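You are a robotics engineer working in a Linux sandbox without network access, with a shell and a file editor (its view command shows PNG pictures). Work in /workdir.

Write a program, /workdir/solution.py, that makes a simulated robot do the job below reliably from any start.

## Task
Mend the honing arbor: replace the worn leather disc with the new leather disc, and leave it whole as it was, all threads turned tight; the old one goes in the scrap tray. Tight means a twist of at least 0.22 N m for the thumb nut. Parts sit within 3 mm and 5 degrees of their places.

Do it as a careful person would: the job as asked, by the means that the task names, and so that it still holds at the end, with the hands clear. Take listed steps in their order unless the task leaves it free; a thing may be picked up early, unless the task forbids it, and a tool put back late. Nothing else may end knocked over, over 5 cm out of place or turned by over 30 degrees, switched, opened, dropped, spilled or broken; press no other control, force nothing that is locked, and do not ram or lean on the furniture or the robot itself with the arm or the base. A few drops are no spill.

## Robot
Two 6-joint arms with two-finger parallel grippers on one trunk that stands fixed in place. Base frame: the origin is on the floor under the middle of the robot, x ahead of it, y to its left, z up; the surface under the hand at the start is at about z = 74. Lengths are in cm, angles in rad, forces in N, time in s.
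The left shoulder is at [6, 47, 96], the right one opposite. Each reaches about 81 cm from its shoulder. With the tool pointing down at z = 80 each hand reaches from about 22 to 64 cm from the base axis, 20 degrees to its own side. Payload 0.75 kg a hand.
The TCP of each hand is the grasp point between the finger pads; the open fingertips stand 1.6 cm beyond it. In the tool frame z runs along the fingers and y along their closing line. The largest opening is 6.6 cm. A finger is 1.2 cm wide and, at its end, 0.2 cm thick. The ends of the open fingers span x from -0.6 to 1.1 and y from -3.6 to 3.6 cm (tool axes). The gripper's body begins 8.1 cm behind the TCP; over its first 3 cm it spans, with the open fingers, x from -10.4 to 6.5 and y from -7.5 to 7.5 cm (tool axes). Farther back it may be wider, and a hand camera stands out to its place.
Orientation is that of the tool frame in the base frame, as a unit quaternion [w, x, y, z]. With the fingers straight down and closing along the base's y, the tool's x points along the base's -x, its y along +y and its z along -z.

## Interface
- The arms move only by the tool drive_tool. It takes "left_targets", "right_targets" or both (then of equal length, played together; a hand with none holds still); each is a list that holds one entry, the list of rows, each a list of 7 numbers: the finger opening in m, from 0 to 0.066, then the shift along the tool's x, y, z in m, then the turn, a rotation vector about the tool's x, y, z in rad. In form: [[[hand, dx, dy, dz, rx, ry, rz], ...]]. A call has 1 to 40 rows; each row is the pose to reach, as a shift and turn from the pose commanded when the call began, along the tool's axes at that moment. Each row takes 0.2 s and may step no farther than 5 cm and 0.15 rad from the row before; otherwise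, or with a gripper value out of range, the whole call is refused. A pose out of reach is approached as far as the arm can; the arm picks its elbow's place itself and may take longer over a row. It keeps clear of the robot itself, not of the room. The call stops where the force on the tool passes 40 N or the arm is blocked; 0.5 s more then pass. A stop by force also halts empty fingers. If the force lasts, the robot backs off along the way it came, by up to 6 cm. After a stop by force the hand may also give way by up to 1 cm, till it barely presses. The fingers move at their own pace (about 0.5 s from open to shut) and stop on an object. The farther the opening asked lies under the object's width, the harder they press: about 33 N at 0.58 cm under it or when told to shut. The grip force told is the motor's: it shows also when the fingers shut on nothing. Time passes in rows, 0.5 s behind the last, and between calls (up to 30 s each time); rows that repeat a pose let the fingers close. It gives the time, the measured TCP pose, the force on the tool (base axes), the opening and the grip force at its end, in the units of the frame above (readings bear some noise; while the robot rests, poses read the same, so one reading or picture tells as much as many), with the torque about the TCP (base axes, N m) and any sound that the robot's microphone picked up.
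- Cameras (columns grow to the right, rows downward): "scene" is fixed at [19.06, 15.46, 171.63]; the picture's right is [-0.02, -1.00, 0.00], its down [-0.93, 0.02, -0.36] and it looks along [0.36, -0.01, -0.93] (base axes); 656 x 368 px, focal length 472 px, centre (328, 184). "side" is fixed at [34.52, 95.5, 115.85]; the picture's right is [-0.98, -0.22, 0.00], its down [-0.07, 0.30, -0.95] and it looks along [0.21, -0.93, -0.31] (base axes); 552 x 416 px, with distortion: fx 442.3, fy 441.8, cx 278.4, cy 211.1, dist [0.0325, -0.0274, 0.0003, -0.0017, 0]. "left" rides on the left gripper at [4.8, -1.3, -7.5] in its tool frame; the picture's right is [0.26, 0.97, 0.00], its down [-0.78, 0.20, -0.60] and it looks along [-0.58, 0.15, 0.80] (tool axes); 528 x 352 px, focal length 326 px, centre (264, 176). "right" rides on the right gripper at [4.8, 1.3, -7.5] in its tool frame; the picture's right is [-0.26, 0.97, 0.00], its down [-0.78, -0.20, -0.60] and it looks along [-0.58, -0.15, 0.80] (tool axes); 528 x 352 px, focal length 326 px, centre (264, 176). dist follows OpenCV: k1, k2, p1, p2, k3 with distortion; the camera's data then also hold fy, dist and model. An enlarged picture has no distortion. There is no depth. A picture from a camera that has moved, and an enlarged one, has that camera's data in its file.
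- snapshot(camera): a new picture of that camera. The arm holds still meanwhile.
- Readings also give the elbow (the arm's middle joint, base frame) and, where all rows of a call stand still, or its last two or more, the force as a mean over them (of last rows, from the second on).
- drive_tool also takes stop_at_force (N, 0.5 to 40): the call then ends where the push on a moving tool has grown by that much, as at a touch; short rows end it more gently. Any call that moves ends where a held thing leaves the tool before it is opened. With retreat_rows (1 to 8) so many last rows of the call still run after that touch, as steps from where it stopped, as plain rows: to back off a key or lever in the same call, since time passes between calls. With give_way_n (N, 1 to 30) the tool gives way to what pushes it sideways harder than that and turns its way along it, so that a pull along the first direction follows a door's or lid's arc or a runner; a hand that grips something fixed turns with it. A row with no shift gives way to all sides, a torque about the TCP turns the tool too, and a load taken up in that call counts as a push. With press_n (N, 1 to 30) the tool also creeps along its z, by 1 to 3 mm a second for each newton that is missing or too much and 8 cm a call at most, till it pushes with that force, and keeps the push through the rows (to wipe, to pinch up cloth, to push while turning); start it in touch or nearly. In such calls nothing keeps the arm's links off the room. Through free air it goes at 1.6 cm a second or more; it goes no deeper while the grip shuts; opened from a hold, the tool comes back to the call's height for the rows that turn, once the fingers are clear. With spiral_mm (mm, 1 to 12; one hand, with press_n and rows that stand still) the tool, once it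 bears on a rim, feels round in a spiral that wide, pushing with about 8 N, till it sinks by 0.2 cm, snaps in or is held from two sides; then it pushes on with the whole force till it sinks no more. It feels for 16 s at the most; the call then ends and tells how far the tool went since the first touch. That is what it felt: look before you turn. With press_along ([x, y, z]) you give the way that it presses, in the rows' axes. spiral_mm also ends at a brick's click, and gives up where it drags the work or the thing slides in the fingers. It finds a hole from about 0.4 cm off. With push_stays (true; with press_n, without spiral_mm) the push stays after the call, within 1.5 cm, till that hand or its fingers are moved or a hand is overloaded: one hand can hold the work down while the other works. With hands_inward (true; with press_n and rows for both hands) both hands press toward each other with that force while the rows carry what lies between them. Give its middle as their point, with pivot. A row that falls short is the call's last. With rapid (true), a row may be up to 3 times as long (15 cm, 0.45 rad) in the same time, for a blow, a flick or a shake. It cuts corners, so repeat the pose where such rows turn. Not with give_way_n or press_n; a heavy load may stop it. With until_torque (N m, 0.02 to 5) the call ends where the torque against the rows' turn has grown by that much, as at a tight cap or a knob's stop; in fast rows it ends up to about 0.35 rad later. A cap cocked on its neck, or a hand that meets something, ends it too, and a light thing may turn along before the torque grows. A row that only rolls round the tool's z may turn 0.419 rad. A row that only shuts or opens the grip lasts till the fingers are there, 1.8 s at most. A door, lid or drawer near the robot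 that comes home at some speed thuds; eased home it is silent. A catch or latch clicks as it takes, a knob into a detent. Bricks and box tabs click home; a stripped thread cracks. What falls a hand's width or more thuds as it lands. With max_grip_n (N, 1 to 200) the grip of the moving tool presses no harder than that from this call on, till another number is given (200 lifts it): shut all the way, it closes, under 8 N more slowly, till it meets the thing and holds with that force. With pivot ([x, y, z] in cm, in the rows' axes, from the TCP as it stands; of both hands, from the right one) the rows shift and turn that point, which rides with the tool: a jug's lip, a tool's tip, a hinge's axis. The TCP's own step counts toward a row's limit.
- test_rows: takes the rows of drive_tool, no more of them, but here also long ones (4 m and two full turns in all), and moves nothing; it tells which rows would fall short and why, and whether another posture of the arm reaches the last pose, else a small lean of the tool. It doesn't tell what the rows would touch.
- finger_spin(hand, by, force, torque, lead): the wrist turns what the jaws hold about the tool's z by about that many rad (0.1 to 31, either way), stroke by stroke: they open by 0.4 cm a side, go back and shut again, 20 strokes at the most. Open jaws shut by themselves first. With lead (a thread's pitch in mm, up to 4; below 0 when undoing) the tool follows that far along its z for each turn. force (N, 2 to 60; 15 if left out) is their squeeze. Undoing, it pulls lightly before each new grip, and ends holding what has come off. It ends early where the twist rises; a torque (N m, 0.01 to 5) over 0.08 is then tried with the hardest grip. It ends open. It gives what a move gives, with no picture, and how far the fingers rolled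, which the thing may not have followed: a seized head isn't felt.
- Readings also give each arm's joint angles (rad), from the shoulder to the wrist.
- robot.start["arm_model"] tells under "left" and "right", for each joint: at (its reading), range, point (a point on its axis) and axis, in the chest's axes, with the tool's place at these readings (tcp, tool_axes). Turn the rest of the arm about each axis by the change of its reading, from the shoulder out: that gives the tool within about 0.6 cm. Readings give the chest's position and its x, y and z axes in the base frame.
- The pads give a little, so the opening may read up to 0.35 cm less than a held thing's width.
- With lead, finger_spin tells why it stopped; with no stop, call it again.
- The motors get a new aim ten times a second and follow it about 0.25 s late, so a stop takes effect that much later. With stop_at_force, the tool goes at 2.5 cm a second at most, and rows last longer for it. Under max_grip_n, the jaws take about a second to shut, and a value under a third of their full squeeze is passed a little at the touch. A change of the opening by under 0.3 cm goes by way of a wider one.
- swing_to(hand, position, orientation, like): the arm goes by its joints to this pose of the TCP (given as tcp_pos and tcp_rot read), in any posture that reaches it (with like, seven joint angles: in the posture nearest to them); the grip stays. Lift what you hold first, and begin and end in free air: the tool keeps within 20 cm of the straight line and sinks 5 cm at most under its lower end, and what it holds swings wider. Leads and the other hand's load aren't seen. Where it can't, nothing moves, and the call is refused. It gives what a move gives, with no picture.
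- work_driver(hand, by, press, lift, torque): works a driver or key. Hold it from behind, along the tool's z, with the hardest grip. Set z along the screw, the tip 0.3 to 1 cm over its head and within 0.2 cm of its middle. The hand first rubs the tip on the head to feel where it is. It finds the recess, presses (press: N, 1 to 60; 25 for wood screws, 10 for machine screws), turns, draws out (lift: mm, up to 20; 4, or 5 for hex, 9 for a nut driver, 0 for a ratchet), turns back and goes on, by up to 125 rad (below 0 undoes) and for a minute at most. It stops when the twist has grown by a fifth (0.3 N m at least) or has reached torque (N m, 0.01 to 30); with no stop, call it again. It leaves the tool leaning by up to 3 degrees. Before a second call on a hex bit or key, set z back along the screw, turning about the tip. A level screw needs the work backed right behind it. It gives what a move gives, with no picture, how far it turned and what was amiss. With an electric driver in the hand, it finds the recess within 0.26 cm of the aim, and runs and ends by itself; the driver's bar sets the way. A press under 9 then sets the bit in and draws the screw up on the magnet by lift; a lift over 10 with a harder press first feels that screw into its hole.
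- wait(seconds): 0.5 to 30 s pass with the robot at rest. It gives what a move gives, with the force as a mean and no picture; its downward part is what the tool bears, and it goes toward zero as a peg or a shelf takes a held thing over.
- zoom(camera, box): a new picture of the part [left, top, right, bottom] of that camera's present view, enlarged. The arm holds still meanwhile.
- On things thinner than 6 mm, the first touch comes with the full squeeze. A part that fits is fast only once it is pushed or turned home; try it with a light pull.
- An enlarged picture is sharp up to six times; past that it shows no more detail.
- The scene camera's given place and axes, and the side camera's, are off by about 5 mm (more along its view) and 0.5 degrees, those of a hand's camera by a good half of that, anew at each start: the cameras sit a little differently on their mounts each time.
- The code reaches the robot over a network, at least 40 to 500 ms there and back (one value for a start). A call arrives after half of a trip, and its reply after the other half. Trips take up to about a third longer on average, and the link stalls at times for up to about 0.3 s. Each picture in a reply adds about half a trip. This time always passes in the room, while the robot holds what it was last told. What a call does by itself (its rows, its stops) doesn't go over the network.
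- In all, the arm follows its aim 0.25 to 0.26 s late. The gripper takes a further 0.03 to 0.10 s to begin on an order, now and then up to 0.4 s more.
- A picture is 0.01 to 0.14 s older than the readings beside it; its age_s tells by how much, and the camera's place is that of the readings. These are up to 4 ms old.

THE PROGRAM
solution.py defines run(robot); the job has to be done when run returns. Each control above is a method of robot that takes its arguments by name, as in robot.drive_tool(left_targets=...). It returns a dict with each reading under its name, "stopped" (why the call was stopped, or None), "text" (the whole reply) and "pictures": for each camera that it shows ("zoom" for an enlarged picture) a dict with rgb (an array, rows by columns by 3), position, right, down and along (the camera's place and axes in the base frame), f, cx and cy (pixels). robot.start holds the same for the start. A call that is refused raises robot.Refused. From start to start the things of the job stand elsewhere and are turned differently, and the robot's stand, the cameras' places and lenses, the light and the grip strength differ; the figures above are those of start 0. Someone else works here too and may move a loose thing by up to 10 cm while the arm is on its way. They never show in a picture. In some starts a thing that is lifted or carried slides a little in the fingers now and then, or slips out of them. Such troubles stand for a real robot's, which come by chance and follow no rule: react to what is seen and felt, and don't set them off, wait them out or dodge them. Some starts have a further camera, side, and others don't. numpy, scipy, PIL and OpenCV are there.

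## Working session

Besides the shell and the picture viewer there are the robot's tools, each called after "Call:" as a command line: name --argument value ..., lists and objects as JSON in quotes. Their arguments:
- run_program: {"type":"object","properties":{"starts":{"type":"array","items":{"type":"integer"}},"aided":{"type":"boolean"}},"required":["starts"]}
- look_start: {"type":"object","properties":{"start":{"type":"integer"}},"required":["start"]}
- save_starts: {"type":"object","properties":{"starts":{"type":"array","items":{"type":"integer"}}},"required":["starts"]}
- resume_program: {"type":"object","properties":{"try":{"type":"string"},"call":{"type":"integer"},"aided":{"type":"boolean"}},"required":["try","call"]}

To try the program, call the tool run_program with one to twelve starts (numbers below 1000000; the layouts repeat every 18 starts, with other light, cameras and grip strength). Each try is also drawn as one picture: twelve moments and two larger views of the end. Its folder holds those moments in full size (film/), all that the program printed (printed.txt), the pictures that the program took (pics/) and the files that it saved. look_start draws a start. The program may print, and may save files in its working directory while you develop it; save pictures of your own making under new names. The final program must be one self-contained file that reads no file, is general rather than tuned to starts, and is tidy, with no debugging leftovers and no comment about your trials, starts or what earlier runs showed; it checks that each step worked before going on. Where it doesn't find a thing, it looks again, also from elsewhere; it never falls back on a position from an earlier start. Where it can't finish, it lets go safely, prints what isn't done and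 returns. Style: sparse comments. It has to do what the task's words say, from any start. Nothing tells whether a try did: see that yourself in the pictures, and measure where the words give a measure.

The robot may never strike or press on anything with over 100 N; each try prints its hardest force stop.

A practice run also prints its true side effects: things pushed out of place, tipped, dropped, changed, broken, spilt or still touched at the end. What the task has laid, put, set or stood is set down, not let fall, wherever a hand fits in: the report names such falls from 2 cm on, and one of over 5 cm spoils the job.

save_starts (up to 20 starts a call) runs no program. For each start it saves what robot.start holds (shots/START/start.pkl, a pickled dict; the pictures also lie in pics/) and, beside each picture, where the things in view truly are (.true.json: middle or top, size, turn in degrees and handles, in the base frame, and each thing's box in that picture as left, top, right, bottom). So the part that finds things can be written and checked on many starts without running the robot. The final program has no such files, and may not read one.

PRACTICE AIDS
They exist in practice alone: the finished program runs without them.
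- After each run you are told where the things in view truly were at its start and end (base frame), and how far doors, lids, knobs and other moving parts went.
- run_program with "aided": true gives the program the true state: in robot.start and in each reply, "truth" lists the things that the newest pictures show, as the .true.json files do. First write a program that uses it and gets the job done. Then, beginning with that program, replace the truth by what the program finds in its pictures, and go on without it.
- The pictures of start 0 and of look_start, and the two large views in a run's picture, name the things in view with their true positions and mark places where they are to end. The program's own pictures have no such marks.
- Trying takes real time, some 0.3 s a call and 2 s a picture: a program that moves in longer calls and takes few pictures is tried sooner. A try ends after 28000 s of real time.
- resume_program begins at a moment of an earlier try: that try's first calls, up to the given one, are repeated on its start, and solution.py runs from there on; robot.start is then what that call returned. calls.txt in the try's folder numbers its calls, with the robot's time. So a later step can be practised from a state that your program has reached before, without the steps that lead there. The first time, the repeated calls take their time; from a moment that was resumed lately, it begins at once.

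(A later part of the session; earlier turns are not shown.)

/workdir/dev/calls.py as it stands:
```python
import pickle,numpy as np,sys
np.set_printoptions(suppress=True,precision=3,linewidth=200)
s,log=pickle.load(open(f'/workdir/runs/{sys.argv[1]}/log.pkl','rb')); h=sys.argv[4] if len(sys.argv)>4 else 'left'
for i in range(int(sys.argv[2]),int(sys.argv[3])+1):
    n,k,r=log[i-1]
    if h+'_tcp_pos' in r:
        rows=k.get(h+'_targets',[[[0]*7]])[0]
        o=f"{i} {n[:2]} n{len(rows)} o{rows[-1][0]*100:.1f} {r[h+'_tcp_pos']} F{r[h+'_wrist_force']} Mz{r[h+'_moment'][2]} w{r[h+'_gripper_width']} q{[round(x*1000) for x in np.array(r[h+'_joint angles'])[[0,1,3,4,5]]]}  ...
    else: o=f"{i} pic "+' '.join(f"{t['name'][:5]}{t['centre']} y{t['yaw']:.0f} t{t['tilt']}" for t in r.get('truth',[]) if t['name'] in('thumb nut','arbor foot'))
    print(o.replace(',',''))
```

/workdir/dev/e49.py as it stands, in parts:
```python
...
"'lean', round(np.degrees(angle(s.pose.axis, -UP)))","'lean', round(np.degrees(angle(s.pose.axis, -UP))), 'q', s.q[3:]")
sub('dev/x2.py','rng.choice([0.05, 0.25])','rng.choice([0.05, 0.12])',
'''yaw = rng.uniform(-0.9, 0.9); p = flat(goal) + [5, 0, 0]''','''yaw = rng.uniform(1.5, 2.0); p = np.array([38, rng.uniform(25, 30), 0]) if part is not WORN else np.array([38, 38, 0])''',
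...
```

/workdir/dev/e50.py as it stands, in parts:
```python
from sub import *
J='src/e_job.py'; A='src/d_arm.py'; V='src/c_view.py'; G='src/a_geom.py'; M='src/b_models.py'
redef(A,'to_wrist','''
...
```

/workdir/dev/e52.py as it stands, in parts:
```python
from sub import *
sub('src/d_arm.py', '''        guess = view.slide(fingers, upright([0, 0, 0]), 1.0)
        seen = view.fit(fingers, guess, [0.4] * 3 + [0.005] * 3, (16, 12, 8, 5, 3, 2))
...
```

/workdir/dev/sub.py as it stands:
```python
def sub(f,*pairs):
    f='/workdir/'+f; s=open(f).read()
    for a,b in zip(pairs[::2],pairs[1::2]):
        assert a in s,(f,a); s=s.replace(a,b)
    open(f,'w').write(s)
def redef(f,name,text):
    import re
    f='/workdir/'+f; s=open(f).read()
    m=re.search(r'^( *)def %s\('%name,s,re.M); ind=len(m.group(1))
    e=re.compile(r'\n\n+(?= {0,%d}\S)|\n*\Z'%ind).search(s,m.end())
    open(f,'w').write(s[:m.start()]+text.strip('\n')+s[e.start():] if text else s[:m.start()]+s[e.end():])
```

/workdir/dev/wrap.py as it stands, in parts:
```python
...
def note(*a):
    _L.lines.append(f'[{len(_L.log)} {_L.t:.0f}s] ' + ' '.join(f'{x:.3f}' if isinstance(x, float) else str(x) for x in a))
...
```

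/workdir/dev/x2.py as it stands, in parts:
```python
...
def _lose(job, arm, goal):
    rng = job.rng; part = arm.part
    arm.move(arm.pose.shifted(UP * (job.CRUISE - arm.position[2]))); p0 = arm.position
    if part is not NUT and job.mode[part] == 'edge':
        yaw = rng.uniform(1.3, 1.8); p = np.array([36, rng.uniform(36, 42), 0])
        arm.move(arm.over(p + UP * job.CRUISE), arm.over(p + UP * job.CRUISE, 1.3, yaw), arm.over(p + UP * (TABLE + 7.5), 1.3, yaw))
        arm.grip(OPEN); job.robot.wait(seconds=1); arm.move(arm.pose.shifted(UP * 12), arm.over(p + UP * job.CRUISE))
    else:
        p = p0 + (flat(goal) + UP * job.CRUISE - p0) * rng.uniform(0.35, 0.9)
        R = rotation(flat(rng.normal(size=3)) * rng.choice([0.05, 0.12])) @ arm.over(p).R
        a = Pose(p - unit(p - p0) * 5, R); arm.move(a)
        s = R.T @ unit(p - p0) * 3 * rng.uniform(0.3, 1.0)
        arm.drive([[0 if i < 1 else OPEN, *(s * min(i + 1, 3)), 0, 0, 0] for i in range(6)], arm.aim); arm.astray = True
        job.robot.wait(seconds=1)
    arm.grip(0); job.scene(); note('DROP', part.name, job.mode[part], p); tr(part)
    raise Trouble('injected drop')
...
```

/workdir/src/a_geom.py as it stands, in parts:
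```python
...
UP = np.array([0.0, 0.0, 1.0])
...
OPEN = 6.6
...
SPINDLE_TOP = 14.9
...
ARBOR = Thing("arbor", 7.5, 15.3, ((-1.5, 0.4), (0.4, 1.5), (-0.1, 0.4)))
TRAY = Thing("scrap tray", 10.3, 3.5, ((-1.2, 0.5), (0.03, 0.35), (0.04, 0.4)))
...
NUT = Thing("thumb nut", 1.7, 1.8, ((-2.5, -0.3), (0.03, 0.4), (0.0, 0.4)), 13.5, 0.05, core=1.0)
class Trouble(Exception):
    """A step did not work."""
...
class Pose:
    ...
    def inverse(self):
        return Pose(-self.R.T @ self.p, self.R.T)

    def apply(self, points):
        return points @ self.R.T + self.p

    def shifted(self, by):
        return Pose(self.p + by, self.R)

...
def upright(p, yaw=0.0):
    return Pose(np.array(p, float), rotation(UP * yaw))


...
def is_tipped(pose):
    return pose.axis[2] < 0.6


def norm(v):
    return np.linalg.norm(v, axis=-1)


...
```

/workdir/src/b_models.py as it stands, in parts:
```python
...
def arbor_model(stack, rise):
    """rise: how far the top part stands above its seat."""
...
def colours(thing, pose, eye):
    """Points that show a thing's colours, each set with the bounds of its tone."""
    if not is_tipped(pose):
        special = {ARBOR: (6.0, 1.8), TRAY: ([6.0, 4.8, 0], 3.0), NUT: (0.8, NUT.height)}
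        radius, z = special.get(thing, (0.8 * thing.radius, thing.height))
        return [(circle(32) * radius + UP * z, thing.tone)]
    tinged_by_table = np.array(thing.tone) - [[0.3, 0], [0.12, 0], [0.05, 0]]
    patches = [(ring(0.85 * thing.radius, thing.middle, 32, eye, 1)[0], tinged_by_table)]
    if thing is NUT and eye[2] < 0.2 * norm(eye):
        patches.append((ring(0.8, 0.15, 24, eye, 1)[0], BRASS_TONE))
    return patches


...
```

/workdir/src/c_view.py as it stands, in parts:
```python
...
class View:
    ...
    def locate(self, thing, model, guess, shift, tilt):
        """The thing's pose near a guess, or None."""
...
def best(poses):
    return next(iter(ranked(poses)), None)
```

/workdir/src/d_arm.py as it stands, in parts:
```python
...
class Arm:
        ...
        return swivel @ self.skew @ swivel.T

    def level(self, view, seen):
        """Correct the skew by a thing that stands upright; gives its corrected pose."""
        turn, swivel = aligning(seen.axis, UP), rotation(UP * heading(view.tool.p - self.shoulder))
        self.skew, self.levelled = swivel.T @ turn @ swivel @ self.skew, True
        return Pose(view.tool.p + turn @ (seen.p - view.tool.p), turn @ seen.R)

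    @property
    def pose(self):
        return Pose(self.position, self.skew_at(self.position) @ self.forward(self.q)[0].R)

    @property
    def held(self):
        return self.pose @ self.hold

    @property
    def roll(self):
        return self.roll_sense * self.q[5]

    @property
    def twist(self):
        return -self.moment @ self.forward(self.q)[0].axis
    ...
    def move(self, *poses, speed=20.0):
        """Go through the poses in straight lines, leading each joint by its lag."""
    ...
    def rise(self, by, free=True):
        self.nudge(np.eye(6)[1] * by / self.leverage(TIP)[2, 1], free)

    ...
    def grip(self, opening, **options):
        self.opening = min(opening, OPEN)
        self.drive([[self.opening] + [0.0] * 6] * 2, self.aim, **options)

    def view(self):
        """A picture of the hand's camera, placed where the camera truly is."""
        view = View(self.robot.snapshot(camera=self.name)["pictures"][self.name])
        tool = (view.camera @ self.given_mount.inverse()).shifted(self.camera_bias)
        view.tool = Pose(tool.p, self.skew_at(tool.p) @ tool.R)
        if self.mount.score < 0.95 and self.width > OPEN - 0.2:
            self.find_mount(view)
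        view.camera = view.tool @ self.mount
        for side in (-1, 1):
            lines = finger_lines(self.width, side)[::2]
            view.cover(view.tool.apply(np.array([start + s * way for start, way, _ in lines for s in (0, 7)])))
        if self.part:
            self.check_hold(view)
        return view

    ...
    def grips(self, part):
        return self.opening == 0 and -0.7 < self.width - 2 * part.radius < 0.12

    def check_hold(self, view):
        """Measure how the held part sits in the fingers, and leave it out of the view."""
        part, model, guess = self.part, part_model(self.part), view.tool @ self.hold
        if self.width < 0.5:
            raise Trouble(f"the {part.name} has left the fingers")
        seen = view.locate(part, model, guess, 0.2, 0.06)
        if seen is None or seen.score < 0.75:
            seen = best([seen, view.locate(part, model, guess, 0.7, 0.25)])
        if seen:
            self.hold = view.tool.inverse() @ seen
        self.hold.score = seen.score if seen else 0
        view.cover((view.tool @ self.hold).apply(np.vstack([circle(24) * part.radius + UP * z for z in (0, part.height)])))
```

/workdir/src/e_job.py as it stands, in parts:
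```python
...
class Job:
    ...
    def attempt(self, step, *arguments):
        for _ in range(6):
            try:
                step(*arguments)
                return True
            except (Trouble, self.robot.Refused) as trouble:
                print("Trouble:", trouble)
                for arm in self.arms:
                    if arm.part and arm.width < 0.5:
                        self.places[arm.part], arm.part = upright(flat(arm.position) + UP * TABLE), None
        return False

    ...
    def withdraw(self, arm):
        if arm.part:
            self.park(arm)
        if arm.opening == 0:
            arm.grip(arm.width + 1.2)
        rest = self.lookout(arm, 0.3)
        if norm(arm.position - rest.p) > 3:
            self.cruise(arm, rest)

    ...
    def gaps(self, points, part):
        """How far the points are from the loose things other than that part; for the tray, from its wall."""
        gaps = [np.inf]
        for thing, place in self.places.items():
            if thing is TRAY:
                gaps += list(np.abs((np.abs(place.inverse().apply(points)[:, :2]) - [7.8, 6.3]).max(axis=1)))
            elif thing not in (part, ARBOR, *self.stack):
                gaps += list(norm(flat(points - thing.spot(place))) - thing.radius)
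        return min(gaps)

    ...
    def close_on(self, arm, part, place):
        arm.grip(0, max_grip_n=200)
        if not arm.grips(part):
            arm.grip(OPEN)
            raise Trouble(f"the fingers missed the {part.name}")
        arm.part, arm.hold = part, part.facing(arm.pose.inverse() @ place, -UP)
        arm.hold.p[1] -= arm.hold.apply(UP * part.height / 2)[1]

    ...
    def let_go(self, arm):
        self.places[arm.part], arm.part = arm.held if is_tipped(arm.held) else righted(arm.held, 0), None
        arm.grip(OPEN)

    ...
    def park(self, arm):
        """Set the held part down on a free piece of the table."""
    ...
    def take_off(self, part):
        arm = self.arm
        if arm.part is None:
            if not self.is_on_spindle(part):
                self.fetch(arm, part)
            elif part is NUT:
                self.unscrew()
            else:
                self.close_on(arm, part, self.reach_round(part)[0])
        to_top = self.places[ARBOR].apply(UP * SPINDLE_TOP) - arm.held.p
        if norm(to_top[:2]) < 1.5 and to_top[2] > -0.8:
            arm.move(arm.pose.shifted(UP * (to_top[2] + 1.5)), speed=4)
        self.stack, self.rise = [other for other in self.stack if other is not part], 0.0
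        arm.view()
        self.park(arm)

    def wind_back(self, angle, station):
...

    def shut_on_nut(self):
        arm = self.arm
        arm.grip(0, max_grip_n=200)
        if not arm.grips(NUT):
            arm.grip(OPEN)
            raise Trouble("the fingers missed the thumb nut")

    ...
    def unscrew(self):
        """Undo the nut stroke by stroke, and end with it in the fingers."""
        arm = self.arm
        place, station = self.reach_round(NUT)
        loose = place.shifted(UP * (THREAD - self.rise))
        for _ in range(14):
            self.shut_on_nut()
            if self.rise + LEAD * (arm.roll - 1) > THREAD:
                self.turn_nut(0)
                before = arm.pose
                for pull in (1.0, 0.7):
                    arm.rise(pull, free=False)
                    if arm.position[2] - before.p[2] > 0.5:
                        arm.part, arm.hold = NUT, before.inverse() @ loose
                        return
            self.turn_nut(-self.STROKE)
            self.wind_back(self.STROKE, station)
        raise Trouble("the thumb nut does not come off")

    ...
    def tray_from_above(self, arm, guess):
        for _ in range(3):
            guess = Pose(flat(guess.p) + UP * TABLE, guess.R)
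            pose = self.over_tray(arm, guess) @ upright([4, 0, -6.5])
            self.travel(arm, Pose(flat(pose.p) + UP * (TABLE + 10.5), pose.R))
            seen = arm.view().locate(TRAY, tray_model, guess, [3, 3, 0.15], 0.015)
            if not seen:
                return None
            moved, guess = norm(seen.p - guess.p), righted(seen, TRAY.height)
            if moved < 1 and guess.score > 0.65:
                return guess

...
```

View /workdir/dev/m.png

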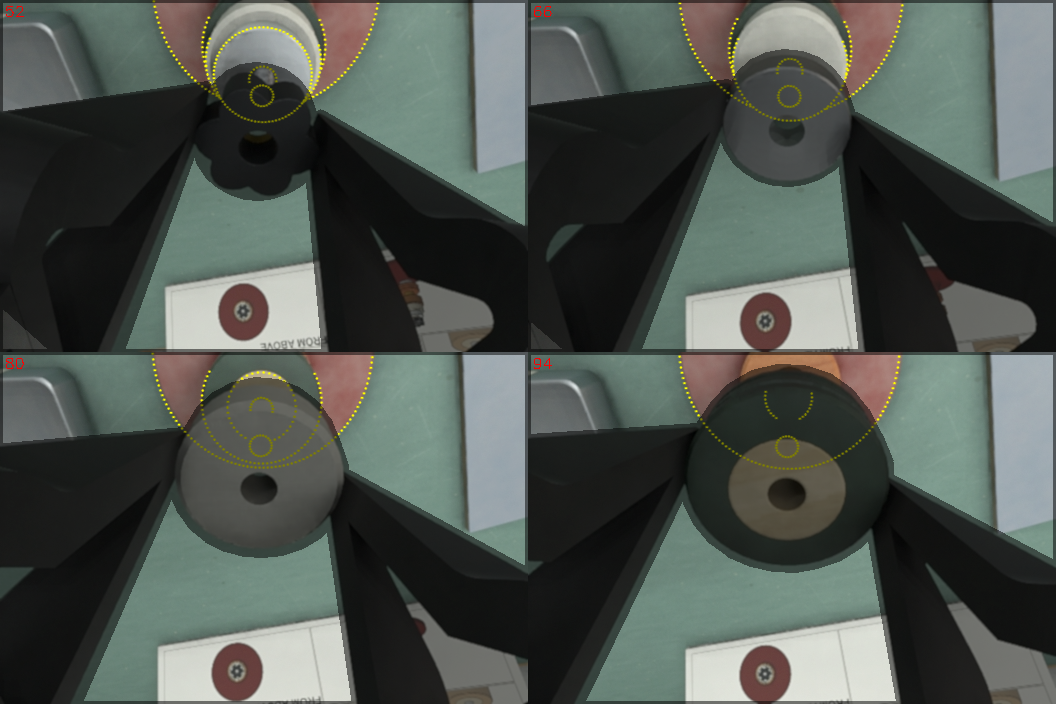

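```bash
cd /workdir/dev; cat > e53.py <<'EOF'
from sub import *
sub('src/b_models.py', '''    if not is_tipped(pose):
        special = {ARBOR: (6.0, 1.8), TRAY: ([6.0, 4.8, 0], 3.0), NUT: (0.8, NUT.height)}
        radius, z = special.get(thing, (0.8 * thing.radius, thing.height))
''', '''    if thing is TRAY:
        return [(np.array(list(product(np.linspace(-6.5, 6.5, 9), np.linspace(-5, 5, 7), [3.0]))), thing.tone)]
    if not is_tipped(pose):
        radius, z = (6.0, 1.8) if thing is ARBOR else (0.8 if thing is NUT else 0.8 * thing.radius, thing.height)
''')
redef('src/d_arm.py', 'grips', '')
sub('src/d_arm.py', '''    def view(self):
''', '''    def squeeze(self, part):
        """Grip with full force, yet not so far as to catch the spindle should the part slip out."""
        self.grip(2 * part.radius - 1.3, max_grip_n=200)
        if not -0.7 < self.width - 2 * part.radius < 0.12:
            self.grip(OPEN)
            raise Trouble(f"the fingers missed the {part.name}")

    def view(self):
''', 'if self.width < 0.5:', 'if self.empty:', '''    @property
    def roll(self):
''', '''    @property
    def empty(self):
        return self.width < self.opening + 0.2

    @property
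    def roll(self):
''')
J='src/e_job.py'
redef(J, 'shut_on_nut', '')
sub(J, 'self.shut_on_nut()', 'arm.squeeze(NUT)', 'arm.width < 0.5', 'arm.empty', 'if arm.opening == 0:', 'if not arm.empty:',
'''        arm.grip(0, max_grip_n=200)
        if not arm.grips(part):
            arm.grip(OPEN)
            raise Trouble(f"the fingers missed the {part.name}")
''', '''        arm.squeeze(part)
''', '''        to_top = self.places[ARBOR].apply(UP * SPINDLE_TOP) - arm.held.p
        if norm(to_top[:2]) < 1.5 and to_top[2] > -0.8:
            arm.move(arm.pose.shifted(UP * (to_top[2] + 1.5)), speed=4)
        self.stack, self.rise = [other for other in self.stack if other is not part], 0.0
        arm.view()
        self.park(arm)
''', '''        if not self.lift_off():
            self.let_go(arm)
            raise Trouble(f"the {part.name} sticks on the spindle")
        self.park(arm)

    def lift_off(self):
        """Draw the held part up off the spindle; false, and back down, if it does not come."""
        arm, arbor, start = self.arm, self.places[ARBOR], self.arm.pose
        below = [other for other in self.stack if other is not arm.part]
        to_top = arbor.apply(UP * SPINDLE_TOP) - arm.held.p
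        if norm(to_top[:2]) < 1.5 and to_top[2] > -0.8:
            arm.move(start.shifted(UP * (to_top[2] + 1.5)), speed=4)
            view, model = arm.view(), arbor_model(below, 0.0)
            seen = best(view.locate(ARBOR, model, arbor.shifted(UP * z), [0.7, 0.7, 2], 0.03) for z in (0, 1))
            if arm.held.p[2] < (seen or arbor).p[2] + SPINDLE_TOP:
                arm.move(start, speed=4)
                return False
        self.stack, self.rise = below, 0.0
        return True
''', '''                before = arm.pose
                for pull in (1.0, 0.7):
                    arm.rise(pull, free=False)
                    if arm.position[2] - before.p[2] > 0.5:
                        arm.part, arm.hold = NUT, before.inverse() @ loose
                        return
''', '''                arm.part, arm.hold = NUT, arm.pose.inverse() @ loose
                if self.lift_off():
                    return
                arm.part = None
''', 'upright([4, 0, -6.5])', 'upright([4, -2 * arm.side, -6.5])')
sub('dev/x2.py', '[[0 if i < 1 else OPEN', '[[arm.opening if i < 1 else OPEN')
EOF
python3 e53.py; cd ..; cat > dev/x3.py <<'EOF'

_unscrew = Job.unscrew
def _uns(job):
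    _turn = job.turn_nut; n = [0]
    def turn(angle, *a, **k):
        n[0] += 1
        if n[0] in (3, 6):
            arm = job.arm; _turn(0); arm.part, arm.hold = NUT, arm.pose.inverse() @ job.places[ARBOR] @ upright(UP * (NUT.seat + job.rise))
            note('EARLY PULL', job.lift_off()); arm.part = None
        return _turn(angle, *a, **k)
    job.turn_nut = turn
    try: _unscrew(job)
    finally: del job.turn_nut
def _pick(job):
    return (_uns if int(job.robot.start['left_tcp_pos'][0] * 100) % 3 == 0 else _unscrew)(job)
Job.unscrew = _pick
EOF
./build.sh dev/wrap.py dev/x3.py; cd dev; cat t10.py | head -30
```

```text
from lib import *
class R: pass
for s in range(18):
    st=shot(s); T=truths(s); r=R(); r.start=st; r.snapshot=lambda camera:st; out=[]; t0=time.time()
    for cam in ('left','right','scene'):
        v=Arm(r,cam).view() if cam!='scene' else View(st['pictures'][cam])
        for th,m,n in ((ARBOR,arbor_model([WORN,FELT,FLANGE,NUT],0),'arbor foot'),(NEW,part_model(NEW),'leather disc'),(TRAY,tray_model,'scrap tray')):
            f=v.search(th,m,lambda p:p.axis[2]>.93)
            out.append('    -    ' if f is None else f"{norm((f.p-T[n]['centre'])[:2]) if n in T else -1:4.1f}/{f.score:.2f}")
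        out.append('|')
    print('%2d'%s,*out,round(time.time()-t0))
```

Call:
run_program --starts '[116,117,119,125,111,112,113,114,120,124,137,140]' --aided true

```text
start 116: the program ran to its end; ended at 526 s after 269 calls; force stops 0; side effects: none; picture: runs/022_start116/film.png
truly, at the start (base frame, cm): arbor foot middle [44.0, 14.7, 81.5], turned -91.0 degrees; reeded disc middle [44.0, 14.7, 80.1], turned -91.0 degrees; brass spacer middle [44.0, 14.7, 81.8], turned -91.0 degrees; leather disc middle [40.7, 31.6, 75.8], turned 48.0 degrees; felt disc middle [44.0, 14.7, 85.5], turned -91.0 degrees; flange middle [44.0, 14.7, 86.9], turned -91.0 degrees; thumb nut middle [44.0, 14.7, 88.4], turned -91.0 degrees; worn leather disc middle [44.0, 14.7, 83.6], turned -91.0 degrees; scrap tray top [50.9, -12.1, 74.4], turned -87.0 degrees; scrap tray middle [50.9, -12.1, 75.7], turned -87.0 degrees
truly, at the end (base frame, cm): arbor foot middle [44.0, 14.8, 81.5], turned -90.0 degrees; reeded disc middle [44.0, 14.8, 80.1], turned -90.0 degrees; brass spacer middle [44.0, 14.8, 81.8], turned -91.0 degrees; leather disc middle [44.0, 14.8, 83.6], turned 4.0 degrees; felt disc middle [44.0, 14.8, 85.5], turned -115.0 degrees; flange middle [44.0, 14.8, 86.9], turned -84.0 degrees; thumb nut middle [44.0, 14.8, 88.4], turned 18.0 degrees; worn leather disc middle [50.8, -11.9, 75.4], turned 171.0 degrees; scrap tray top [50.9, -12.1, 74.4], turned -87.0 degrees; disc board middle [52.3, 36.2, 74.4], turned -89.0 degrees; orange t-shirt middle [49.1, 62.7, 78.3], its own corners (two of the hem, then the upper outer ends) [[50.0, 53.3, 74.4], [47.4, 63.7, 74.2], [61.9, 54.7, 75.1], [42.5, 56.2, 74.1]], the middle of its top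 edge [52.4, 73.7, 74.4], 12% lying open; scrap tray middle [50.9, -12.1, 75.7], turned -87.0 degrees
real 1196 cpu 21 sim 526.1

start 117: the program ran to its end; ended at 606 s after 279 calls; force stops 0; side effects: none; picture: runs/022_start117/film.png
truly, at the start (base frame, cm): arbor foot middle [47.4, 4.5, 81.5], turned -60.0 degrees; reeded disc middle [47.4, 4.5, 80.1], turned -60.0 degrees; brass spacer middle [47.4, 4.5, 81.8], turned -60.0 degrees; leather disc middle [47.5, 35.6, 75.9], turned 117.0 degrees; felt disc middle [47.4, 4.5, 85.5], turned -60.0 degrees; flange middle [47.4, 4.5, 86.9], turned -60.0 degrees; thumb nut middle [47.4, 4.5, 88.4], turned -60.0 degrees; worn leather disc middle [47.4, 4.5, 83.6], turned -60.0 degrees; scrap tray top [54.4, -18.7, 74.4], turned -83.0 degrees; scrap tray middle [54.4, -18.7, 75.7], turned -83.0 degrees; disc board middle [56.5, 31.0, 74.4], turned -90.0 degrees
truly, at the end (base frame, cm): arbor foot middle [47.4, 4.6, 81.5], turned -60.0 degrees; reeded disc middle [47.4, 4.6, 80.1], turned -60.0 degrees; brass spacer middle [47.4, 4.7, 81.8], turned -60.0 degrees; leather disc middle [47.3, 4.6, 83.6], turned 87.0 degrees; felt disc middle [47.3, 4.7, 85.5], turned -64.0 degrees; flange middle [47.3, 4.7, 86.9], turned -63.0 degrees; thumb nut middle [47.4, 4.6, 88.4], turned 38.0 degrees; worn leather disc middle [54.1, -18.6, 75.4], turned -107.0 degrees; scrap tray top [54.4, -18.7, 74.4], turned -83.0 degrees; orange t-shirt middle [54.1, 57.7, 78.3], its own corners (two of the hem, then the upper outer ends) [[55.0, 48.3, 74.4], [52.4, 58.7, 74.2], [66.9, 49.7, 75.1], [47.5, 51.2, 74.1]], the middle of its top edge [57.4, 68.7, 74.4], 12% lying open; disc board middle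 [56.5, 31.0, 74.4], turned -90.0 degrees; scrap tray middle [54.4, -18.7, 75.7], turned -83.0 degrees
real 1384 cpu 21 sim 605.7

start 119: the program ran to its end; ended at 603 s after 275 calls; force stops 0; side effects: none; picture: runs/022_start119/film.png
truly, at the start (base frame, cm): arbor foot middle [57.1, 18.8, 81.5], turned -53.0 degrees; reeded disc middle [57.1, 18.8, 80.1], turned -53.0 degrees; brass spacer middle [57.1, 18.8, 81.8], turned -53.0 degrees; leather disc middle [42.2, 48.6, 75.9], turned 64.0 degrees; felt disc middle [57.1, 18.8, 85.5], turned -53.0 degrees; flange middle [57.1, 18.8, 86.9], turned -53.0 degrees; thumb nut middle [57.1, 18.8, 88.4], turned -53.0 degrees; worn leather disc middle [57.1, 18.8, 83.6], turned -53.0 degrees; scrap tray top [49.2, -2.5, 74.4], turned -92.0 degrees; scrap tray middle [49.2, -2.5, 75.7], turned -92.0 degrees
truly, at the end (base frame, cm): arbor foot middle [57.0, 19.0, 81.5], turned -52.0 degrees; reeded disc middle [57.0, 18.9, 80.1], turned -52.0 degrees; brass spacer middle [57.1, 19.0, 81.8], turned -52.0 degrees; leather disc middle [57.1, 19.0, 83.6], turned 36.0 degrees; felt disc middle [57.1, 18.9, 85.5], turned -48.0 degrees; flange middle [57.1, 18.9, 86.9], turned -50.0 degrees; thumb nut middle [57.0, 19.0, 88.4], turned -95.0 degrees; worn leather disc middle [49.2, -2.6, 75.4], turned -93.0 degrees; scrap tray top [49.2, -2.5, 74.4], turned -92.0 degrees; disc board middle [51.4, 46.6, 74.4], turned -90.0 degrees
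real 1331 cpu 20 sim 603.2

start 125: the program ran to its end; ended at 612 s after 298 calls; force stops 0; side effects: none; picture: runs/022_start125/film.png
truly, at the start (base frame, cm): arbor foot middle [48.2, 9.1, 81.5], turned -120.0 degrees; reeded disc middle [48.2, 9.1, 80.1], turned -120.0 degrees; brass spacer middle [48.2, 9.1, 81.8], turned -120.0 degrees; leather disc middle [60.5, 28.5, 75.9], turned 77.0 degrees; felt disc middle [48.2, 9.1, 85.5], turned -120.0 degrees; flange middle [48.2, 9.1, 86.9], turned -120.0 degrees; thumb nut middle [48.2, 9.1, 88.4], turned -120.0 degrees; worn leather disc middle [48.2, 9.1, 83.6], turned -120.0 degrees; scrap tray top [55.5, -13.9, 74.4], turned -80.0 degrees; scrap tray middle [55.5, -13.9, 75.7], turned -80.0 degrees; disc board middle [56.5, 37.9, 74.4], turned -90.0 degrees
truly, at the end (base frame, cm): arbor foot middle [47.3, 10.5, 81.5], turned -115.0 degrees; reeded disc middle [47.3, 10.5, 80.1], turned -115.0 degrees; brass spacer middle [47.3, 10.5, 81.8], turned -115.0 degrees; leather disc middle [47.3, 10.5, 83.6], turned 114.0 degrees; felt disc middle [47.3, 10.5, 85.5], turned -117.0 degrees; flange middle [47.3, 10.5, 86.9], turned -117.0 degrees; thumb nut middle [47.3, 10.5, 88.4], turned 30.0 degrees; worn leather disc middle [55.4, -13.6, 75.4], turned 167.0 degrees; scrap tray top [55.5, -13.9, 74.4], turned -80.0 degrees; disc board middle [56.5, 37.9, 74.4], turned -90.0 degrees; orange t-shirt middle [54.1, 62.7, 78.3], its own corners (two of the hem, then the upper outer ends) [[55.0, 53.3, 74.4], [52.4, 63.7, 74.2], [66.9, 54.7, 75.1], [47.5, 56.2, 74.1]], the middle of its top edge [57.4, 73.7, 74.4], 12% lying open
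[36] Trouble: the left arm stopped in row 6 (left hand): the held thing left the tool; the commanded pose is now th
[52] Trouble: the left arm stopped in row 6 (left hand): the held thing left the tool; the commanded pose is now th
[71] Trouble: the left arm stopped in row 5 (left hand): the held thing left the tool; the commanded pose is now th
real 1365 cpu 22 sim 612.1

start 111: the program ran to its end; ended at 526 s after 250 calls; force stops 0; side effects: none; picture: runs/022_start111/film.png
truly, at the start (base frame, cm): arbor foot middle [45.6, 11.4, 81.5], turned -89.0 degrees; reeded disc middle [45.6, 11.4, 80.1], turned -89.0 degrees; brass spacer middle [45.6, 11.4, 81.8], turned -89.0 degrees; leather disc middle [49.6, 35.2, 75.9], turned -143.0 degrees; felt disc middle [45.6, 11.4, 85.5], turned -89.0 degrees; flange middle [45.6, 11.4, 86.9], turned -89.0 degrees; thumb nut middle [45.6, 11.4, 88.4], turned -89.0 degrees; worn leather disc middle [45.6, 11.4, 83.6], turned -89.0 degrees; scrap tray top [46.9, -7.9, 74.4], turned -77.0 degrees; scrap tray middle [46.9, -7.9, 75.7], turned -77.0 degrees; disc board middle [51.2, 36.6, 74.4], turned -89.0 degrees; arbor leaflet middle [78.1, 15.3, 87.3], turned -93.0 degrees
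truly, at the end (base frame, cm): arbor foot middle [45.6, 11.4, 81.5], turned -89.0 degrees; reeded disc middle [45.6, 11.4, 80.1], turned -89.0 degrees; brass spacer middle [45.6, 11.4, 81.8], turned -89.0 degrees; leather disc middle [45.6, 11.4, 83.6], turned -171.0 degrees; felt disc middle [45.6, 11.4, 85.5], turned -88.0 degrees; flange middle [45.6, 11.4, 86.9], turned -88.0 degrees; thumb nut middle [45.6, 11.4, 88.4], turned -8.0 degrees; worn leather disc middle [46.9, -7.5, 75.4], turned -154.0 degrees; scrap tray top [46.9, -7.9, 74.4], turned -77.0 degrees; disc board middle [51.2, 36.6, 74.4], turned -89.0 degrees; orange t-shirt middle [49.1, 62.7, 78.3], its own corners (two of the hem, then the upper outer ends) [[50.0, 53.3, 74.4], [47.4, 63.7, 74.2], [61.9, 54.7, 75.1], [42.5, 56.2, 74.1]], the middle of its top edge [52.4, 73.7, 74.4], 12% lying open
real 1188 cpu 21 sim 526.0

start 112: the program ran to its end; ended at 555 s after 266 calls; force stops 0; side effects: none; picture: runs/022_start112/film.png
truly, at the start (base frame, cm): arbor foot middle [45.6, 12.1, 81.5], turned -76.0 degrees; reeded disc middle [45.6, 12.1, 80.1], turned -76.0 degrees; brass spacer middle [45.6, 12.1, 81.8], turned -76.0 degrees; leather disc middle [57.5, 28.8, 75.9], turned 151.0 degrees; felt disc middle [45.6, 12.1, 85.5], turned -76.0 degrees; flange middle [45.6, 12.1, 86.9], turned -76.0 degrees; thumb nut middle [45.6, 12.1, 88.4], turned -76.0 degrees; worn leather disc middle [45.6, 12.1, 83.6], turned -76.0 degrees; scrap tray top [54.7, -8.6, 74.4], turned -89.0 degrees; scrap tray middle [54.7, -8.6, 75.7], turned -89.0 degrees; disc board middle [59.9, 36.7, 74.4], turned -114.0 degrees
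truly, at the end (base frame, cm): arbor foot middle [45.3, 12.0, 81.5], turned -78.0 degrees; reeded disc middle [45.3, 12.0, 80.1], turned -78.0 degrees; brass spacer middle [45.3, 12.0, 81.8], turned -78.0 degrees; leather disc middle [45.3, 12.0, 83.6], turned 154.0 degrees; felt disc middle [45.3, 12.0, 85.5], turned -80.0 degrees; flange middle [45.3, 12.0, 86.9], turned -80.0 degrees; thumb nut middle [45.3, 12.0, 88.4], turned 43.0 degrees; worn leather disc middle [54.9, -8.6, 75.4], turned -144.0 degrees; scrap tray top [54.8, -8.6, 74.4], turned -89.0 degrees; disc board middle [59.9, 36.7, 74.4], turned -114.0 degrees; orange t-shirt middle [54.1, 62.7, 78.3], its own corners (two of the hem, then the upper outer ends) [[55.0, 53.3, 74.4], [52.4, 63.7, 74.2], [66.9, 54.7, 75.1], [47.5, 56.2, 74.1]], the middle of its top edge [57.4, 73.7, 74.4], 12% lying open
real 1232 cpu 19 sim 554.5

start 113: the program ran to its end; ended at 618 s after 298 calls; force stops 0; side effects: none; picture: runs/022_start113/film.png
truly, at the start (base frame, cm): arbor foot middle [46.9, 15.9, 81.5], turned -104.0 degrees; reeded disc middle [46.9, 15.9, 80.1], turned -104.0 degrees; brass spacer middle [46.9, 15.9, 81.8], turned -104.0 degrees; leather disc middle [50.5, 42.3, 75.9], turned 42.0 degrees; felt disc middle [46.9, 15.9, 85.5], turned -104.0 degrees; flange middle [46.9, 15.9, 86.9], turned -104.0 degrees; thumb nut middle [46.9, 15.9, 88.4], turned -104.0 degrees; worn leather disc middle [46.9, 15.9, 83.6], turned -104.0 degrees; scrap tray top [50.1, -9.4, 74.4], turned -77.0 degrees; scrap tray middle [50.1, -9.4, 75.7], turned -77.0 degrees
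truly, at the end (base frame, cm): arbor foot middle [46.9, 15.9, 81.5], turned -104.0 degrees; reeded disc middle [46.9, 15.9, 80.1], turned -104.0 degrees; brass spacer middle [46.9, 15.9, 81.8], turned -104.0 degrees; leather disc middle [46.9, 16.0, 83.6], turned 11.0 degrees; felt disc middle [46.9, 15.9, 85.5], turned -110.0 degrees; flange middle [46.9, 15.9, 86.9], turned -171.0 degrees; thumb nut middle [46.9, 15.9, 88.4], turned 38.0 degrees; worn leather disc middle [50.1, -9.1, 75.4], turned -148.0 degrees; scrap tray top [50.1, -9.4, 74.4], turned -77.0 degrees; disc board middle [51.5, 40.3, 74.4], turned -97.0 degrees; orange t-shirt middle [49.1, 67.7, 78.3], its own corners (two of the hem, then the upper outer ends) [[50.0, 58.3, 74.4], [47.4, 68.7, 74.2], [61.9, 59.7, 75.1], [42.5, 61.2, 74.1]], the middle of its top edge [52.4, 78.7, 74.4], 12% lying open
real 1320 cpu 24 sim 618.3

start 114: the program ran to its end; ended at 556 s after 313 calls; force stops 0; side effects: none; picture: runs/022_start114/film.png
truly, at the start (base frame, cm): arbor foot middle [47.7, 21.0, 81.5], turned -74.0 degrees; reeded disc middle [47.7, 21.0, 80.1], turned -74.0 degrees; brass spacer middle [47.7, 21.0, 81.8], turned -74.0 degrees; leather disc middle [47.4, 49.2, 75.9], turned -141.0 degrees; felt disc middle [47.7, 21.0, 85.5], turned -74.0 degrees; flange middle [47.7, 21.0, 86.9], turned -74.0 degrees; thumb nut middle [47.7, 21.0, 88.4], turned -74.0 degrees; worn leather disc middle [47.7, 21.0, 83.6], turned -74.0 degrees; scrap tray top [49.8, -2.4, 74.4], turned -109.0 degrees; scrap tray middle [49.8, -2.4, 75.7], turned -109.0 degrees
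truly, at the end (base frame, cm): arbor foot middle [46.4, 22.1, 81.5], turned -45.0 degrees; reeded disc middle [46.5, 22.1, 80.1], turned -43.0 degrees; brass spacer middle [46.5, 22.1, 81.8], turned -43.0 degrees; leather disc middle [46.4, 22.1, 83.6], turned -172.0 degrees; felt disc middle [46.4, 22.1, 85.5], turned -53.0 degrees; flange middle [46.4, 22.1, 86.9], turned -45.0 degrees; thumb nut middle [46.4, 22.1, 88.4], turned -139.0 degrees; worn leather disc middle [49.5, -2.6, 75.4], turned -89.0 degrees; scrap tray top [49.8, -2.4, 74.4], turned -109.0 degrees; disc board middle [51.8, 45.9, 74.4], turned -112.0 degrees
[32] Trouble: the left arm stopped in row 7 (left hand): the held thing left the tool; the commanded pose is now th
[80] Trouble: the left arm stopped in row 6 (left hand): the held thing left the tool; the commanded pose is now th
real 1339 cpu 22 sim 556.2

start 120: the program ran to its end; ended at 599 s after 271 calls; force stops 0; side effects: none; picture: runs/022_start120/film.png
truly, at the start (base frame, cm): arbor foot middle [42.2, 6.4, 81.5], turned -150.0 degrees; reeded disc middle [42.2, 6.4, 80.1], turned -150.0 degrees; brass spacer middle [42.2, 6.4, 81.8], turned -150.0 degrees; leather disc middle [42.0, 36.4, 75.9], turned 44.0 degrees; felt disc middle [42.2, 6.4, 85.5], turned -150.0 degrees; flange middle [42.2, 6.4, 86.9], turned -150.0 degrees; thumb nut middle [42.2, 6.4, 88.4], turned -150.0 degrees; worn leather disc middle [42.2, 6.4, 83.6], turned -150.0 degrees; scrap tray top [50.2, -16.1, 74.4], turned -83.0 degrees; scrap tray middle [50.2, -16.1, 75.7], turned -83.0 degrees; disc board middle [51.9, 31.6, 74.4], turned -96.0 degrees
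truly, at the end (base frame, cm): arbor foot middle [42.2, 6.4, 81.5], turned -150.0 degrees; reeded disc middle [42.2, 6.4, 80.1], turned -150.0 degrees; brass spacer middle [42.2, 6.4, 81.8], turned -150.0 degrees; leather disc middle [42.2, 6.4, 83.6], turned 11.0 degrees; felt disc middle [42.2, 6.4, 85.5], turned -150.0 degrees; flange middle [42.2, 6.4, 86.9], turned -150.0 degrees; thumb nut middle [42.2, 6.4, 88.4], turned -171.0 degrees; worn leather disc middle [50.3, -16.3, 75.4], turned 141.0 degrees; scrap tray top [50.2, -16.1, 74.4], turned -83.0 degrees; orange t-shirt middle [49.1, 57.7, 78.3], its own corners (two of the hem, then the upper outer ends) [[50.0, 48.3, 74.4], [47.4, 58.7, 74.2], [61.9, 49.7, 75.1], [42.5, 51.2, 74.1]], the middle of its top edge [52.4, 68.7, 74.4], 12% lying open; disc board middle [51.9, 31.6, 74.4], turned -96.0 degrees; scrap tray middle [50.2, -16.1, 75.7], turned -83.0 degrees
real 1299 cpu 20 sim 598.7

start 124: the program ran to its end; ended at 621 s after 325 calls; force stops 0; side effects: none; picture: runs/022_start124/film.png
truly, at the start (base frame, cm): arbor foot middle [44.5, 7.2, 81.5], turned -61.0 degrees; reeded disc middle [44.5, 7.2, 80.1], turned -61.0 degrees; brass spacer middle [44.5, 7.2, 81.8], turned -61.0 degrees; leather disc middle [41.3, 35.6, 75.8], turned -160.0 degrees; felt disc middle [44.5, 7.2, 85.5], turned -61.0 degrees; flange middle [44.5, 7.2, 86.9], turned -61.0 degrees; thumb nut middle [44.5, 7.2, 88.4], turned -61.0 degrees; worn leather disc middle [44.5, 7.2, 83.6], turned -61.0 degrees; scrap tray top [50.9, -13.6, 74.4], turned -90.0 degrees; scrap tray middle [50.9, -13.6, 75.7], turned -90.0 degrees
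truly, at the end (base frame, cm): arbor foot middle [43.7, 6.2, 81.5], turned -33.0 degrees; reeded disc middle [43.7, 6.2, 80.1], turned -34.0 degrees; brass spacer middle [43.7, 6.2, 81.8], turned -34.0 degrees; leather disc middle [43.7, 6.2, 83.6], turned 171.0 degrees; felt disc middle [43.7, 6.2, 85.5], turned -33.0 degrees; flange middle [43.7, 6.2, 86.9], turned -33.0 degrees; thumb nut middle [43.7, 6.2, 88.4], turned -52.0 degrees; worn leather disc middle [50.6, -13.4, 75.4], turned -104.0 degrees; scrap tray top [50.9, -13.6, 74.4], turned -90.0 degrees; disc board middle [52.3, 39.2, 74.4], turned -85.0 degrees; orange t-shirt middle [49.1, 62.7, 78.3], its own corners (two of the hem, then the upper outer ends) [[50.0, 53.3, 74.4], [47.4, 63.7, 74.2], [61.9, 54.7, 75.1], [42.5, 56.2, 74.1]], the middle of its top edge [52.4, 73.7, 74.4], 12% lying open; scrap tray middle [50.9, -13.6, 75.7], turned -90.0 degrees
[33] Trouble: the left arm stopped in row 7 (left hand): the held thing left the tool; the commanded pose is now th
[69] Trouble: the left hand does not get to its place
real 1402 cpu 22 sim 621.3

start 137: the program ran to its end; ended at 698 s after 371 calls; force stops 0; side effects: none; picture: runs/022_start137/film.png
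truly, at the start (base frame, cm): arbor foot middle [57.1, 18.8, 81.5], turned -53.0 degrees; reeded disc middle [57.1, 18.8, 80.1], turned -53.0 degrees; brass spacer middle [57.1, 18.8, 81.8], turned -53.0 degrees; leather disc middle [42.2, 48.6, 75.9], turned 64.0 degrees; felt disc middle [57.1, 18.8, 85.5], turned -53.0 degrees; flange middle [57.1, 18.8, 86.9], turned -53.0 degrees; thumb nut middle [57.1, 18.8, 88.4], turned -53.0 degrees; worn leather disc middle [57.1, 18.8, 83.6], turned -53.0 degrees; scrap tray top [49.2, -2.5, 74.4], turned -92.0 degrees; scrap tray middle [49.2, -2.5, 75.7], turned -92.0 degrees; disc board middle [51.4, 46.6, 74.4], turned -90.0 degrees
truly, at the end (base frame, cm): arbor foot middle [56.1, 19.3, 81.5], turned -60.0 degrees; reeded disc middle [56.1, 19.3, 80.1], turned -61.0 degrees; brass spacer middle [56.1, 19.3, 81.8], turned -61.0 degrees; leather disc middle [56.1, 19.3, 83.6], turned 41.0 degrees; felt disc middle [56.1, 19.3, 85.5], turned -10.0 degrees; flange middle [56.1, 19.3, 86.9], turned -35.0 degrees; thumb nut middle [56.1, 19.3, 88.4], turned 53.0 degrees; worn leather disc middle [49.2, -2.4, 75.4], turned -109.0 degrees; scrap tray top [49.2, -2.5, 74.4], turned -92.0 degrees; disc board middle [51.4, 46.6, 74.4], turned -90.0 degrees
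[39] Trouble: the left arm stopped in row 7 (left hand): the held thing left the tool; the commanded pose is now th
real 1420 cpu 38 sim 698.2

start 140: the program ran to its end; ended at 576 s after 304 calls; force stops 0; side effects: none; picture: runs/022_start140/film.png
truly, at the start (base frame, cm): arbor foot middle [51.3, 11.5, 81.5], turned -126.0 degrees; reeded disc middle [51.3, 11.5, 80.1], turned -126.0 degrees; brass spacer middle [51.3, 11.5, 81.8], turned -126.0 degrees; leather disc middle [44.4, 32.8, 75.9], turned 21.0 degrees; felt disc middle [51.3, 11.5, 85.5], turned -126.0 degrees; flange middle [51.3, 11.5, 86.9], turned -126.0 degrees; thumb nut middle [51.3, 11.5, 88.4], turned -126.0 degrees; worn leather disc middle [51.3, 11.5, 83.6], turned -126.0 degrees; scrap tray top [50.8, -13.1, 74.4], turned -101.0 degrees; disc board middle [52.3, 35.7, 74.4], turned -96.0 degrees; scrap tray middle [50.8, -13.1, 75.7], turned -101.0 degrees
truly, at the end (base frame, cm): arbor foot middle [51.3, 11.6, 81.5], turned -126.0 degrees; reeded disc middle [51.3, 11.6, 80.1], turned -126.0 degrees; brass spacer middle [51.3, 11.5, 81.8], turned -126.0 degrees; leather disc middle [51.3, 11.6, 83.6], turned 6.0 degrees; felt disc middle [51.3, 11.6, 85.5], turned -126.0 degrees; flange middle [51.3, 11.6, 86.9], turned -128.0 degrees; thumb nut middle [51.3, 11.6, 88.4], turned 34.0 degrees; worn leather disc middle [50.7, -13.4, 75.4], turned -170.0 degrees; scrap tray top [50.8, -13.1, 74.4], turned -101.0 degrees; disc board middle [52.3, 35.7, 74.4], turned -96.0 degrees; orange t-shirt middle [49.1, 62.7, 78.3], its own corners (two of the hem, then the upper outer ends) [[50.0, 53.3, 74.4], [47.4, 63.7, 74.2], [61.9, 54.7, 75.1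], [42.5, 56.2, 74.1]], the middle of its top edge [52.4, 73.7, 74.4], 12% lying open; scrap tray middle [50.8, -13.1, 75.7], turned -101.0 degrees
real 1230 cpu 21 sim 576.4
```

```bash
cd /workdir; grep -c EARLY runs/022_*/notes.txt; grep EARLY runs/022_*/notes.txt; cd dev; python3 calls.py 022_start114 28 38; echo; python3 calls.py 022_start114 76 85; echo;  python3 calls.py 022_start124 30 38; cd ..; for s in 114 124 125 137; do grep 'locate arbor' runs/022_start$s/notes.txt | sed 's/ .*true//' | uniq -f1 | tr '\n' ' '; echo; done
```

```text
runs/022_start111/notes.txt:0
runs/022_start112/notes.txt:0
runs/022_start113/notes.txt:0
runs/022_start114/notes.txt:2
runs/022_start116/notes.txt:0
runs/022_start117/notes.txt:0
runs/022_start119/notes.txt:0
runs/022_start120/notes.txt:0
runs/022_start124/notes.txt:2
runs/022_start125/notes.txt:0
runs/022_start137/notes.txt:2
runs/022_start140/notes.txt:0
runs/022_start114/notes.txt:[53 95s] EARLY PULL False
runs/022_start114/notes.txt:[69 130s] EARLY PULL False
runs/022_start124/notes.txt:[56 107s] EARLY PULL False
runs/022_start124/notes.txt:[89 178s] EARLY PULL True
runs/022_start137/notes.txt:[70 125s] EARLY PULL False
runs/022_start137/notes.txt:[84 158s] EARLY PULL True
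28 dr n15 o2.1 [47.65 21.19 90.15] F[0.5 -0.7 6.0] Mz-0.07 w3.33 q[546 534 1330 21 1283] r2.9 
29 dr n16 o4.8 [47.7 21.23 90.16] F[-0.2 -0.3 0.3] Mz-0.01 w4.82 q[545 534 1330 21 1281] r-2.9 
30 dr n2 o2.1 [47.67 21.15 90.16] F[0.7 -1.2 -0.6] Mz-0.01 w3.32 q[546 534 1330 23 1281] r-2.9 
31 dr n8 o2.1 [47.67 21.17 90.22] F[-2.3 -0.3 0.5] Mz-0.03 w3.26 q[548 534 1328 17 1285] r-0.0 
32 dr n7 o2.1 [47.65 21.14 92.68] F[0.6 0.1 0.8] Mz-0.02 w2.09 q[548 515 1276 17 1361] r-0.0 STOP
33 dr n2 o6.6 [47.63 21.15 92.63] F[3.2 -2.1 0.9] Mz0.02 w6.61 q[548 515 1278 17 1360] r-0.0 
34 sw n1 o0.0 [47.6 21.17 92.63] F[-1.5 1.3 -1.9] Mz0.0 w6.61 q[548 515 1278 17 1363] r-0.0 
35 dr n7 o6.6 [43.76 14.42 93.79] F[0.0 0.1 -1.3] Mz-0.03 w6.61 q[703 539 1197 23 1417] r0.1 
36 pic arbor[47.1 21.3 81.5] y-74 t0 thumb[47.1 21.3 88.7] y-126 t0
37 dr n6 o6.6 [42.67 14.72 93.36] F[1.0 0.1 -0.5] Mz0.01 w6.61 q[714 504 1269 21 1382] r0.2 
38 pic arbor[47.1 21.3 81.5] y-74 t0 thumb[47.1 21.3 88.7] y-126 t0

76 dr n6 o4.8 [47.32 21.4 91.11] F[-0.3 1.1 -0.6] Mz0.03 w4.77 q[543 494 1365 30 1265] r-2.9 
77 dr n5 o4.8 [47.22 21.48 90.79] F[3.2 -2.0 0.3] Mz-0.01 w4.77 q[543 503 1363 30 1272] r-2.9 
78 dr n2 o2.1 [47.55 22.13 90.76] F[1.6 2.4 0.6] Mz0.03 w2.96 q[532 503 1361 17 1276] r-2.9 
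79 dr n8 o2.1 [47.11 22.1 91.76] F[-12.6 9.5 6.6] Mz-0.08 w2.27 q[534 482 1361 24 1299] r-0.0 
80 dr n6 o2.1 [47.05 22.17 93.53] F[1.1 -1.0 0.8] Mz0.0 w2.12 q[534 471 1319 23 1365] r-0.0 STOP
81 dr n2 o6.6 [47.04 22.18 93.51] F[2.8 -2.0 1.0] Mz0.01 w6.61 q[534 471 1319 23 1363] r-0.0 
82 sw n1 o0.0 [47.04 22.18 93.5] F[-0.7 0.3 0.0] Mz-0.01 w6.61 q[534 471 1319 23 1363] r-0.0 
83 dr n8 o6.6 [43.16 14.73 93.73] F[-1.3 1.3 -0.4] Mz-0.03 w6.61 q[707 515 1239 19 1401] r0.2 
84 pic arbor[46.6 22.2 81.5] y-43 t0 thumb[46.6 22.2 89.2] y-57 t0
85 dr n6 o6.6 [42.2 15.67 93.37] F[1.7 -1.9 -1.5] Mz0.01 w6.61 q[705 473 1325 21 1361] r0.2 

30 dr n16 o4.8 [44.24 7.42 90.0] F[-1.2 2.5 0.4] Mz-0.03 w4.84 q[785 766 923 45 1445] r-2.9 
31 dr n2 o2.1 [44.26 7.44 90.01] F[-0.2 -1.3 1.4] Mz0.05 w3.37 q[785 766 923 45 1445] r-2.9 
32 dr n8 o2.1 [44.5 7.24 90.11] F[0.1 0.8 -0.6] Mz-0.01 w3.37 q[787 766 920 40 1435] r-0.0 
33 dr n7 o2.1 [44.41 7.19 92.34] F[0.1 -0.2 -0.3] Mz-0.02 w2.15 q[789 764 846 40 1517] r-0.0 STOP
34 dr n2 o6.6 [44.42 7.19 92.34] F[-0.1 0.4 -0.8] Mz0.04 w6.52 q[789 764 846 40 1517] r-0.0 
35 sw n1 o0.0 [44.42 7.19 92.35] F[-2.4 2.5 -0.8] Mz-0.03 w6.52 q[789 764 846 40 1517] r-0.0 
36 dr n8 o6.6 [38.73 1.63 93.68] F[-5.0 5.6 -2.8] Mz0.0 w6.52 q[930 803 731 47 1597] r0.1 
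37 pic arbor[44.1 7.5 81.5] y-53 t0 thumb[44.1 7.5 88.7] y-103 t0
38 dr n8 o6.6 [43.52 8.1 91.9] F[6.7 -6.9 0.1] Mz0.0 w6.52 q[787 721 942 44 1484] r-0.0 
[7 [47.7, 21.0, 81.5] y-74 t0 [36 [47.1, 21.3, 81.5] y-74 t0 [52 [46.5, 21.7, 81.5] y-74 t1 [68 [46.9, 21.9, 81.8] y-44 t0 [72 [46.5, 22.2, 81.6] y-44 t0 [84 [46.6, 22.2, 81.5] y-43 t0 [289 [46.4, 22.1, 81.5] y-45 t0 
[7 [44.5, 7.2, 81.5] y-61 t0 [37 [44.1, 7.5, 81.5] y-53 t0 [55 [43.6, 8.0, 81.7] y-55 t1 [73 [43.7, 5.9, 81.5] y-35 t0 [89 [43.7, 6.0, 81.5] y-35 t0 [302 [43.7, 6.2, 81.5] y-33 t0 
[7 [48.2, 9.1, 81.5] y-120 t0 [40 [48.0, 9.6, 81.5] y-116 t0 [56 [47.5, 10.0, 81.5] y-117 t0 [75 [47.3, 10.2, 81.5] y-117 t0 [278 [47.3, 10.5, 81.5] y-115 t0 
[7 [57.1, 18.8, 81.5] y-53 t0 [43 [56.5, 19.4, 81.5] y-58 t0 [69 [56.1, 19.2, 81.5] y-61 t0 [84 [56.2, 19.2, 81.5] y-61 t0 [322 [56.1, 19.3, 81.5] y-60 t0 
```

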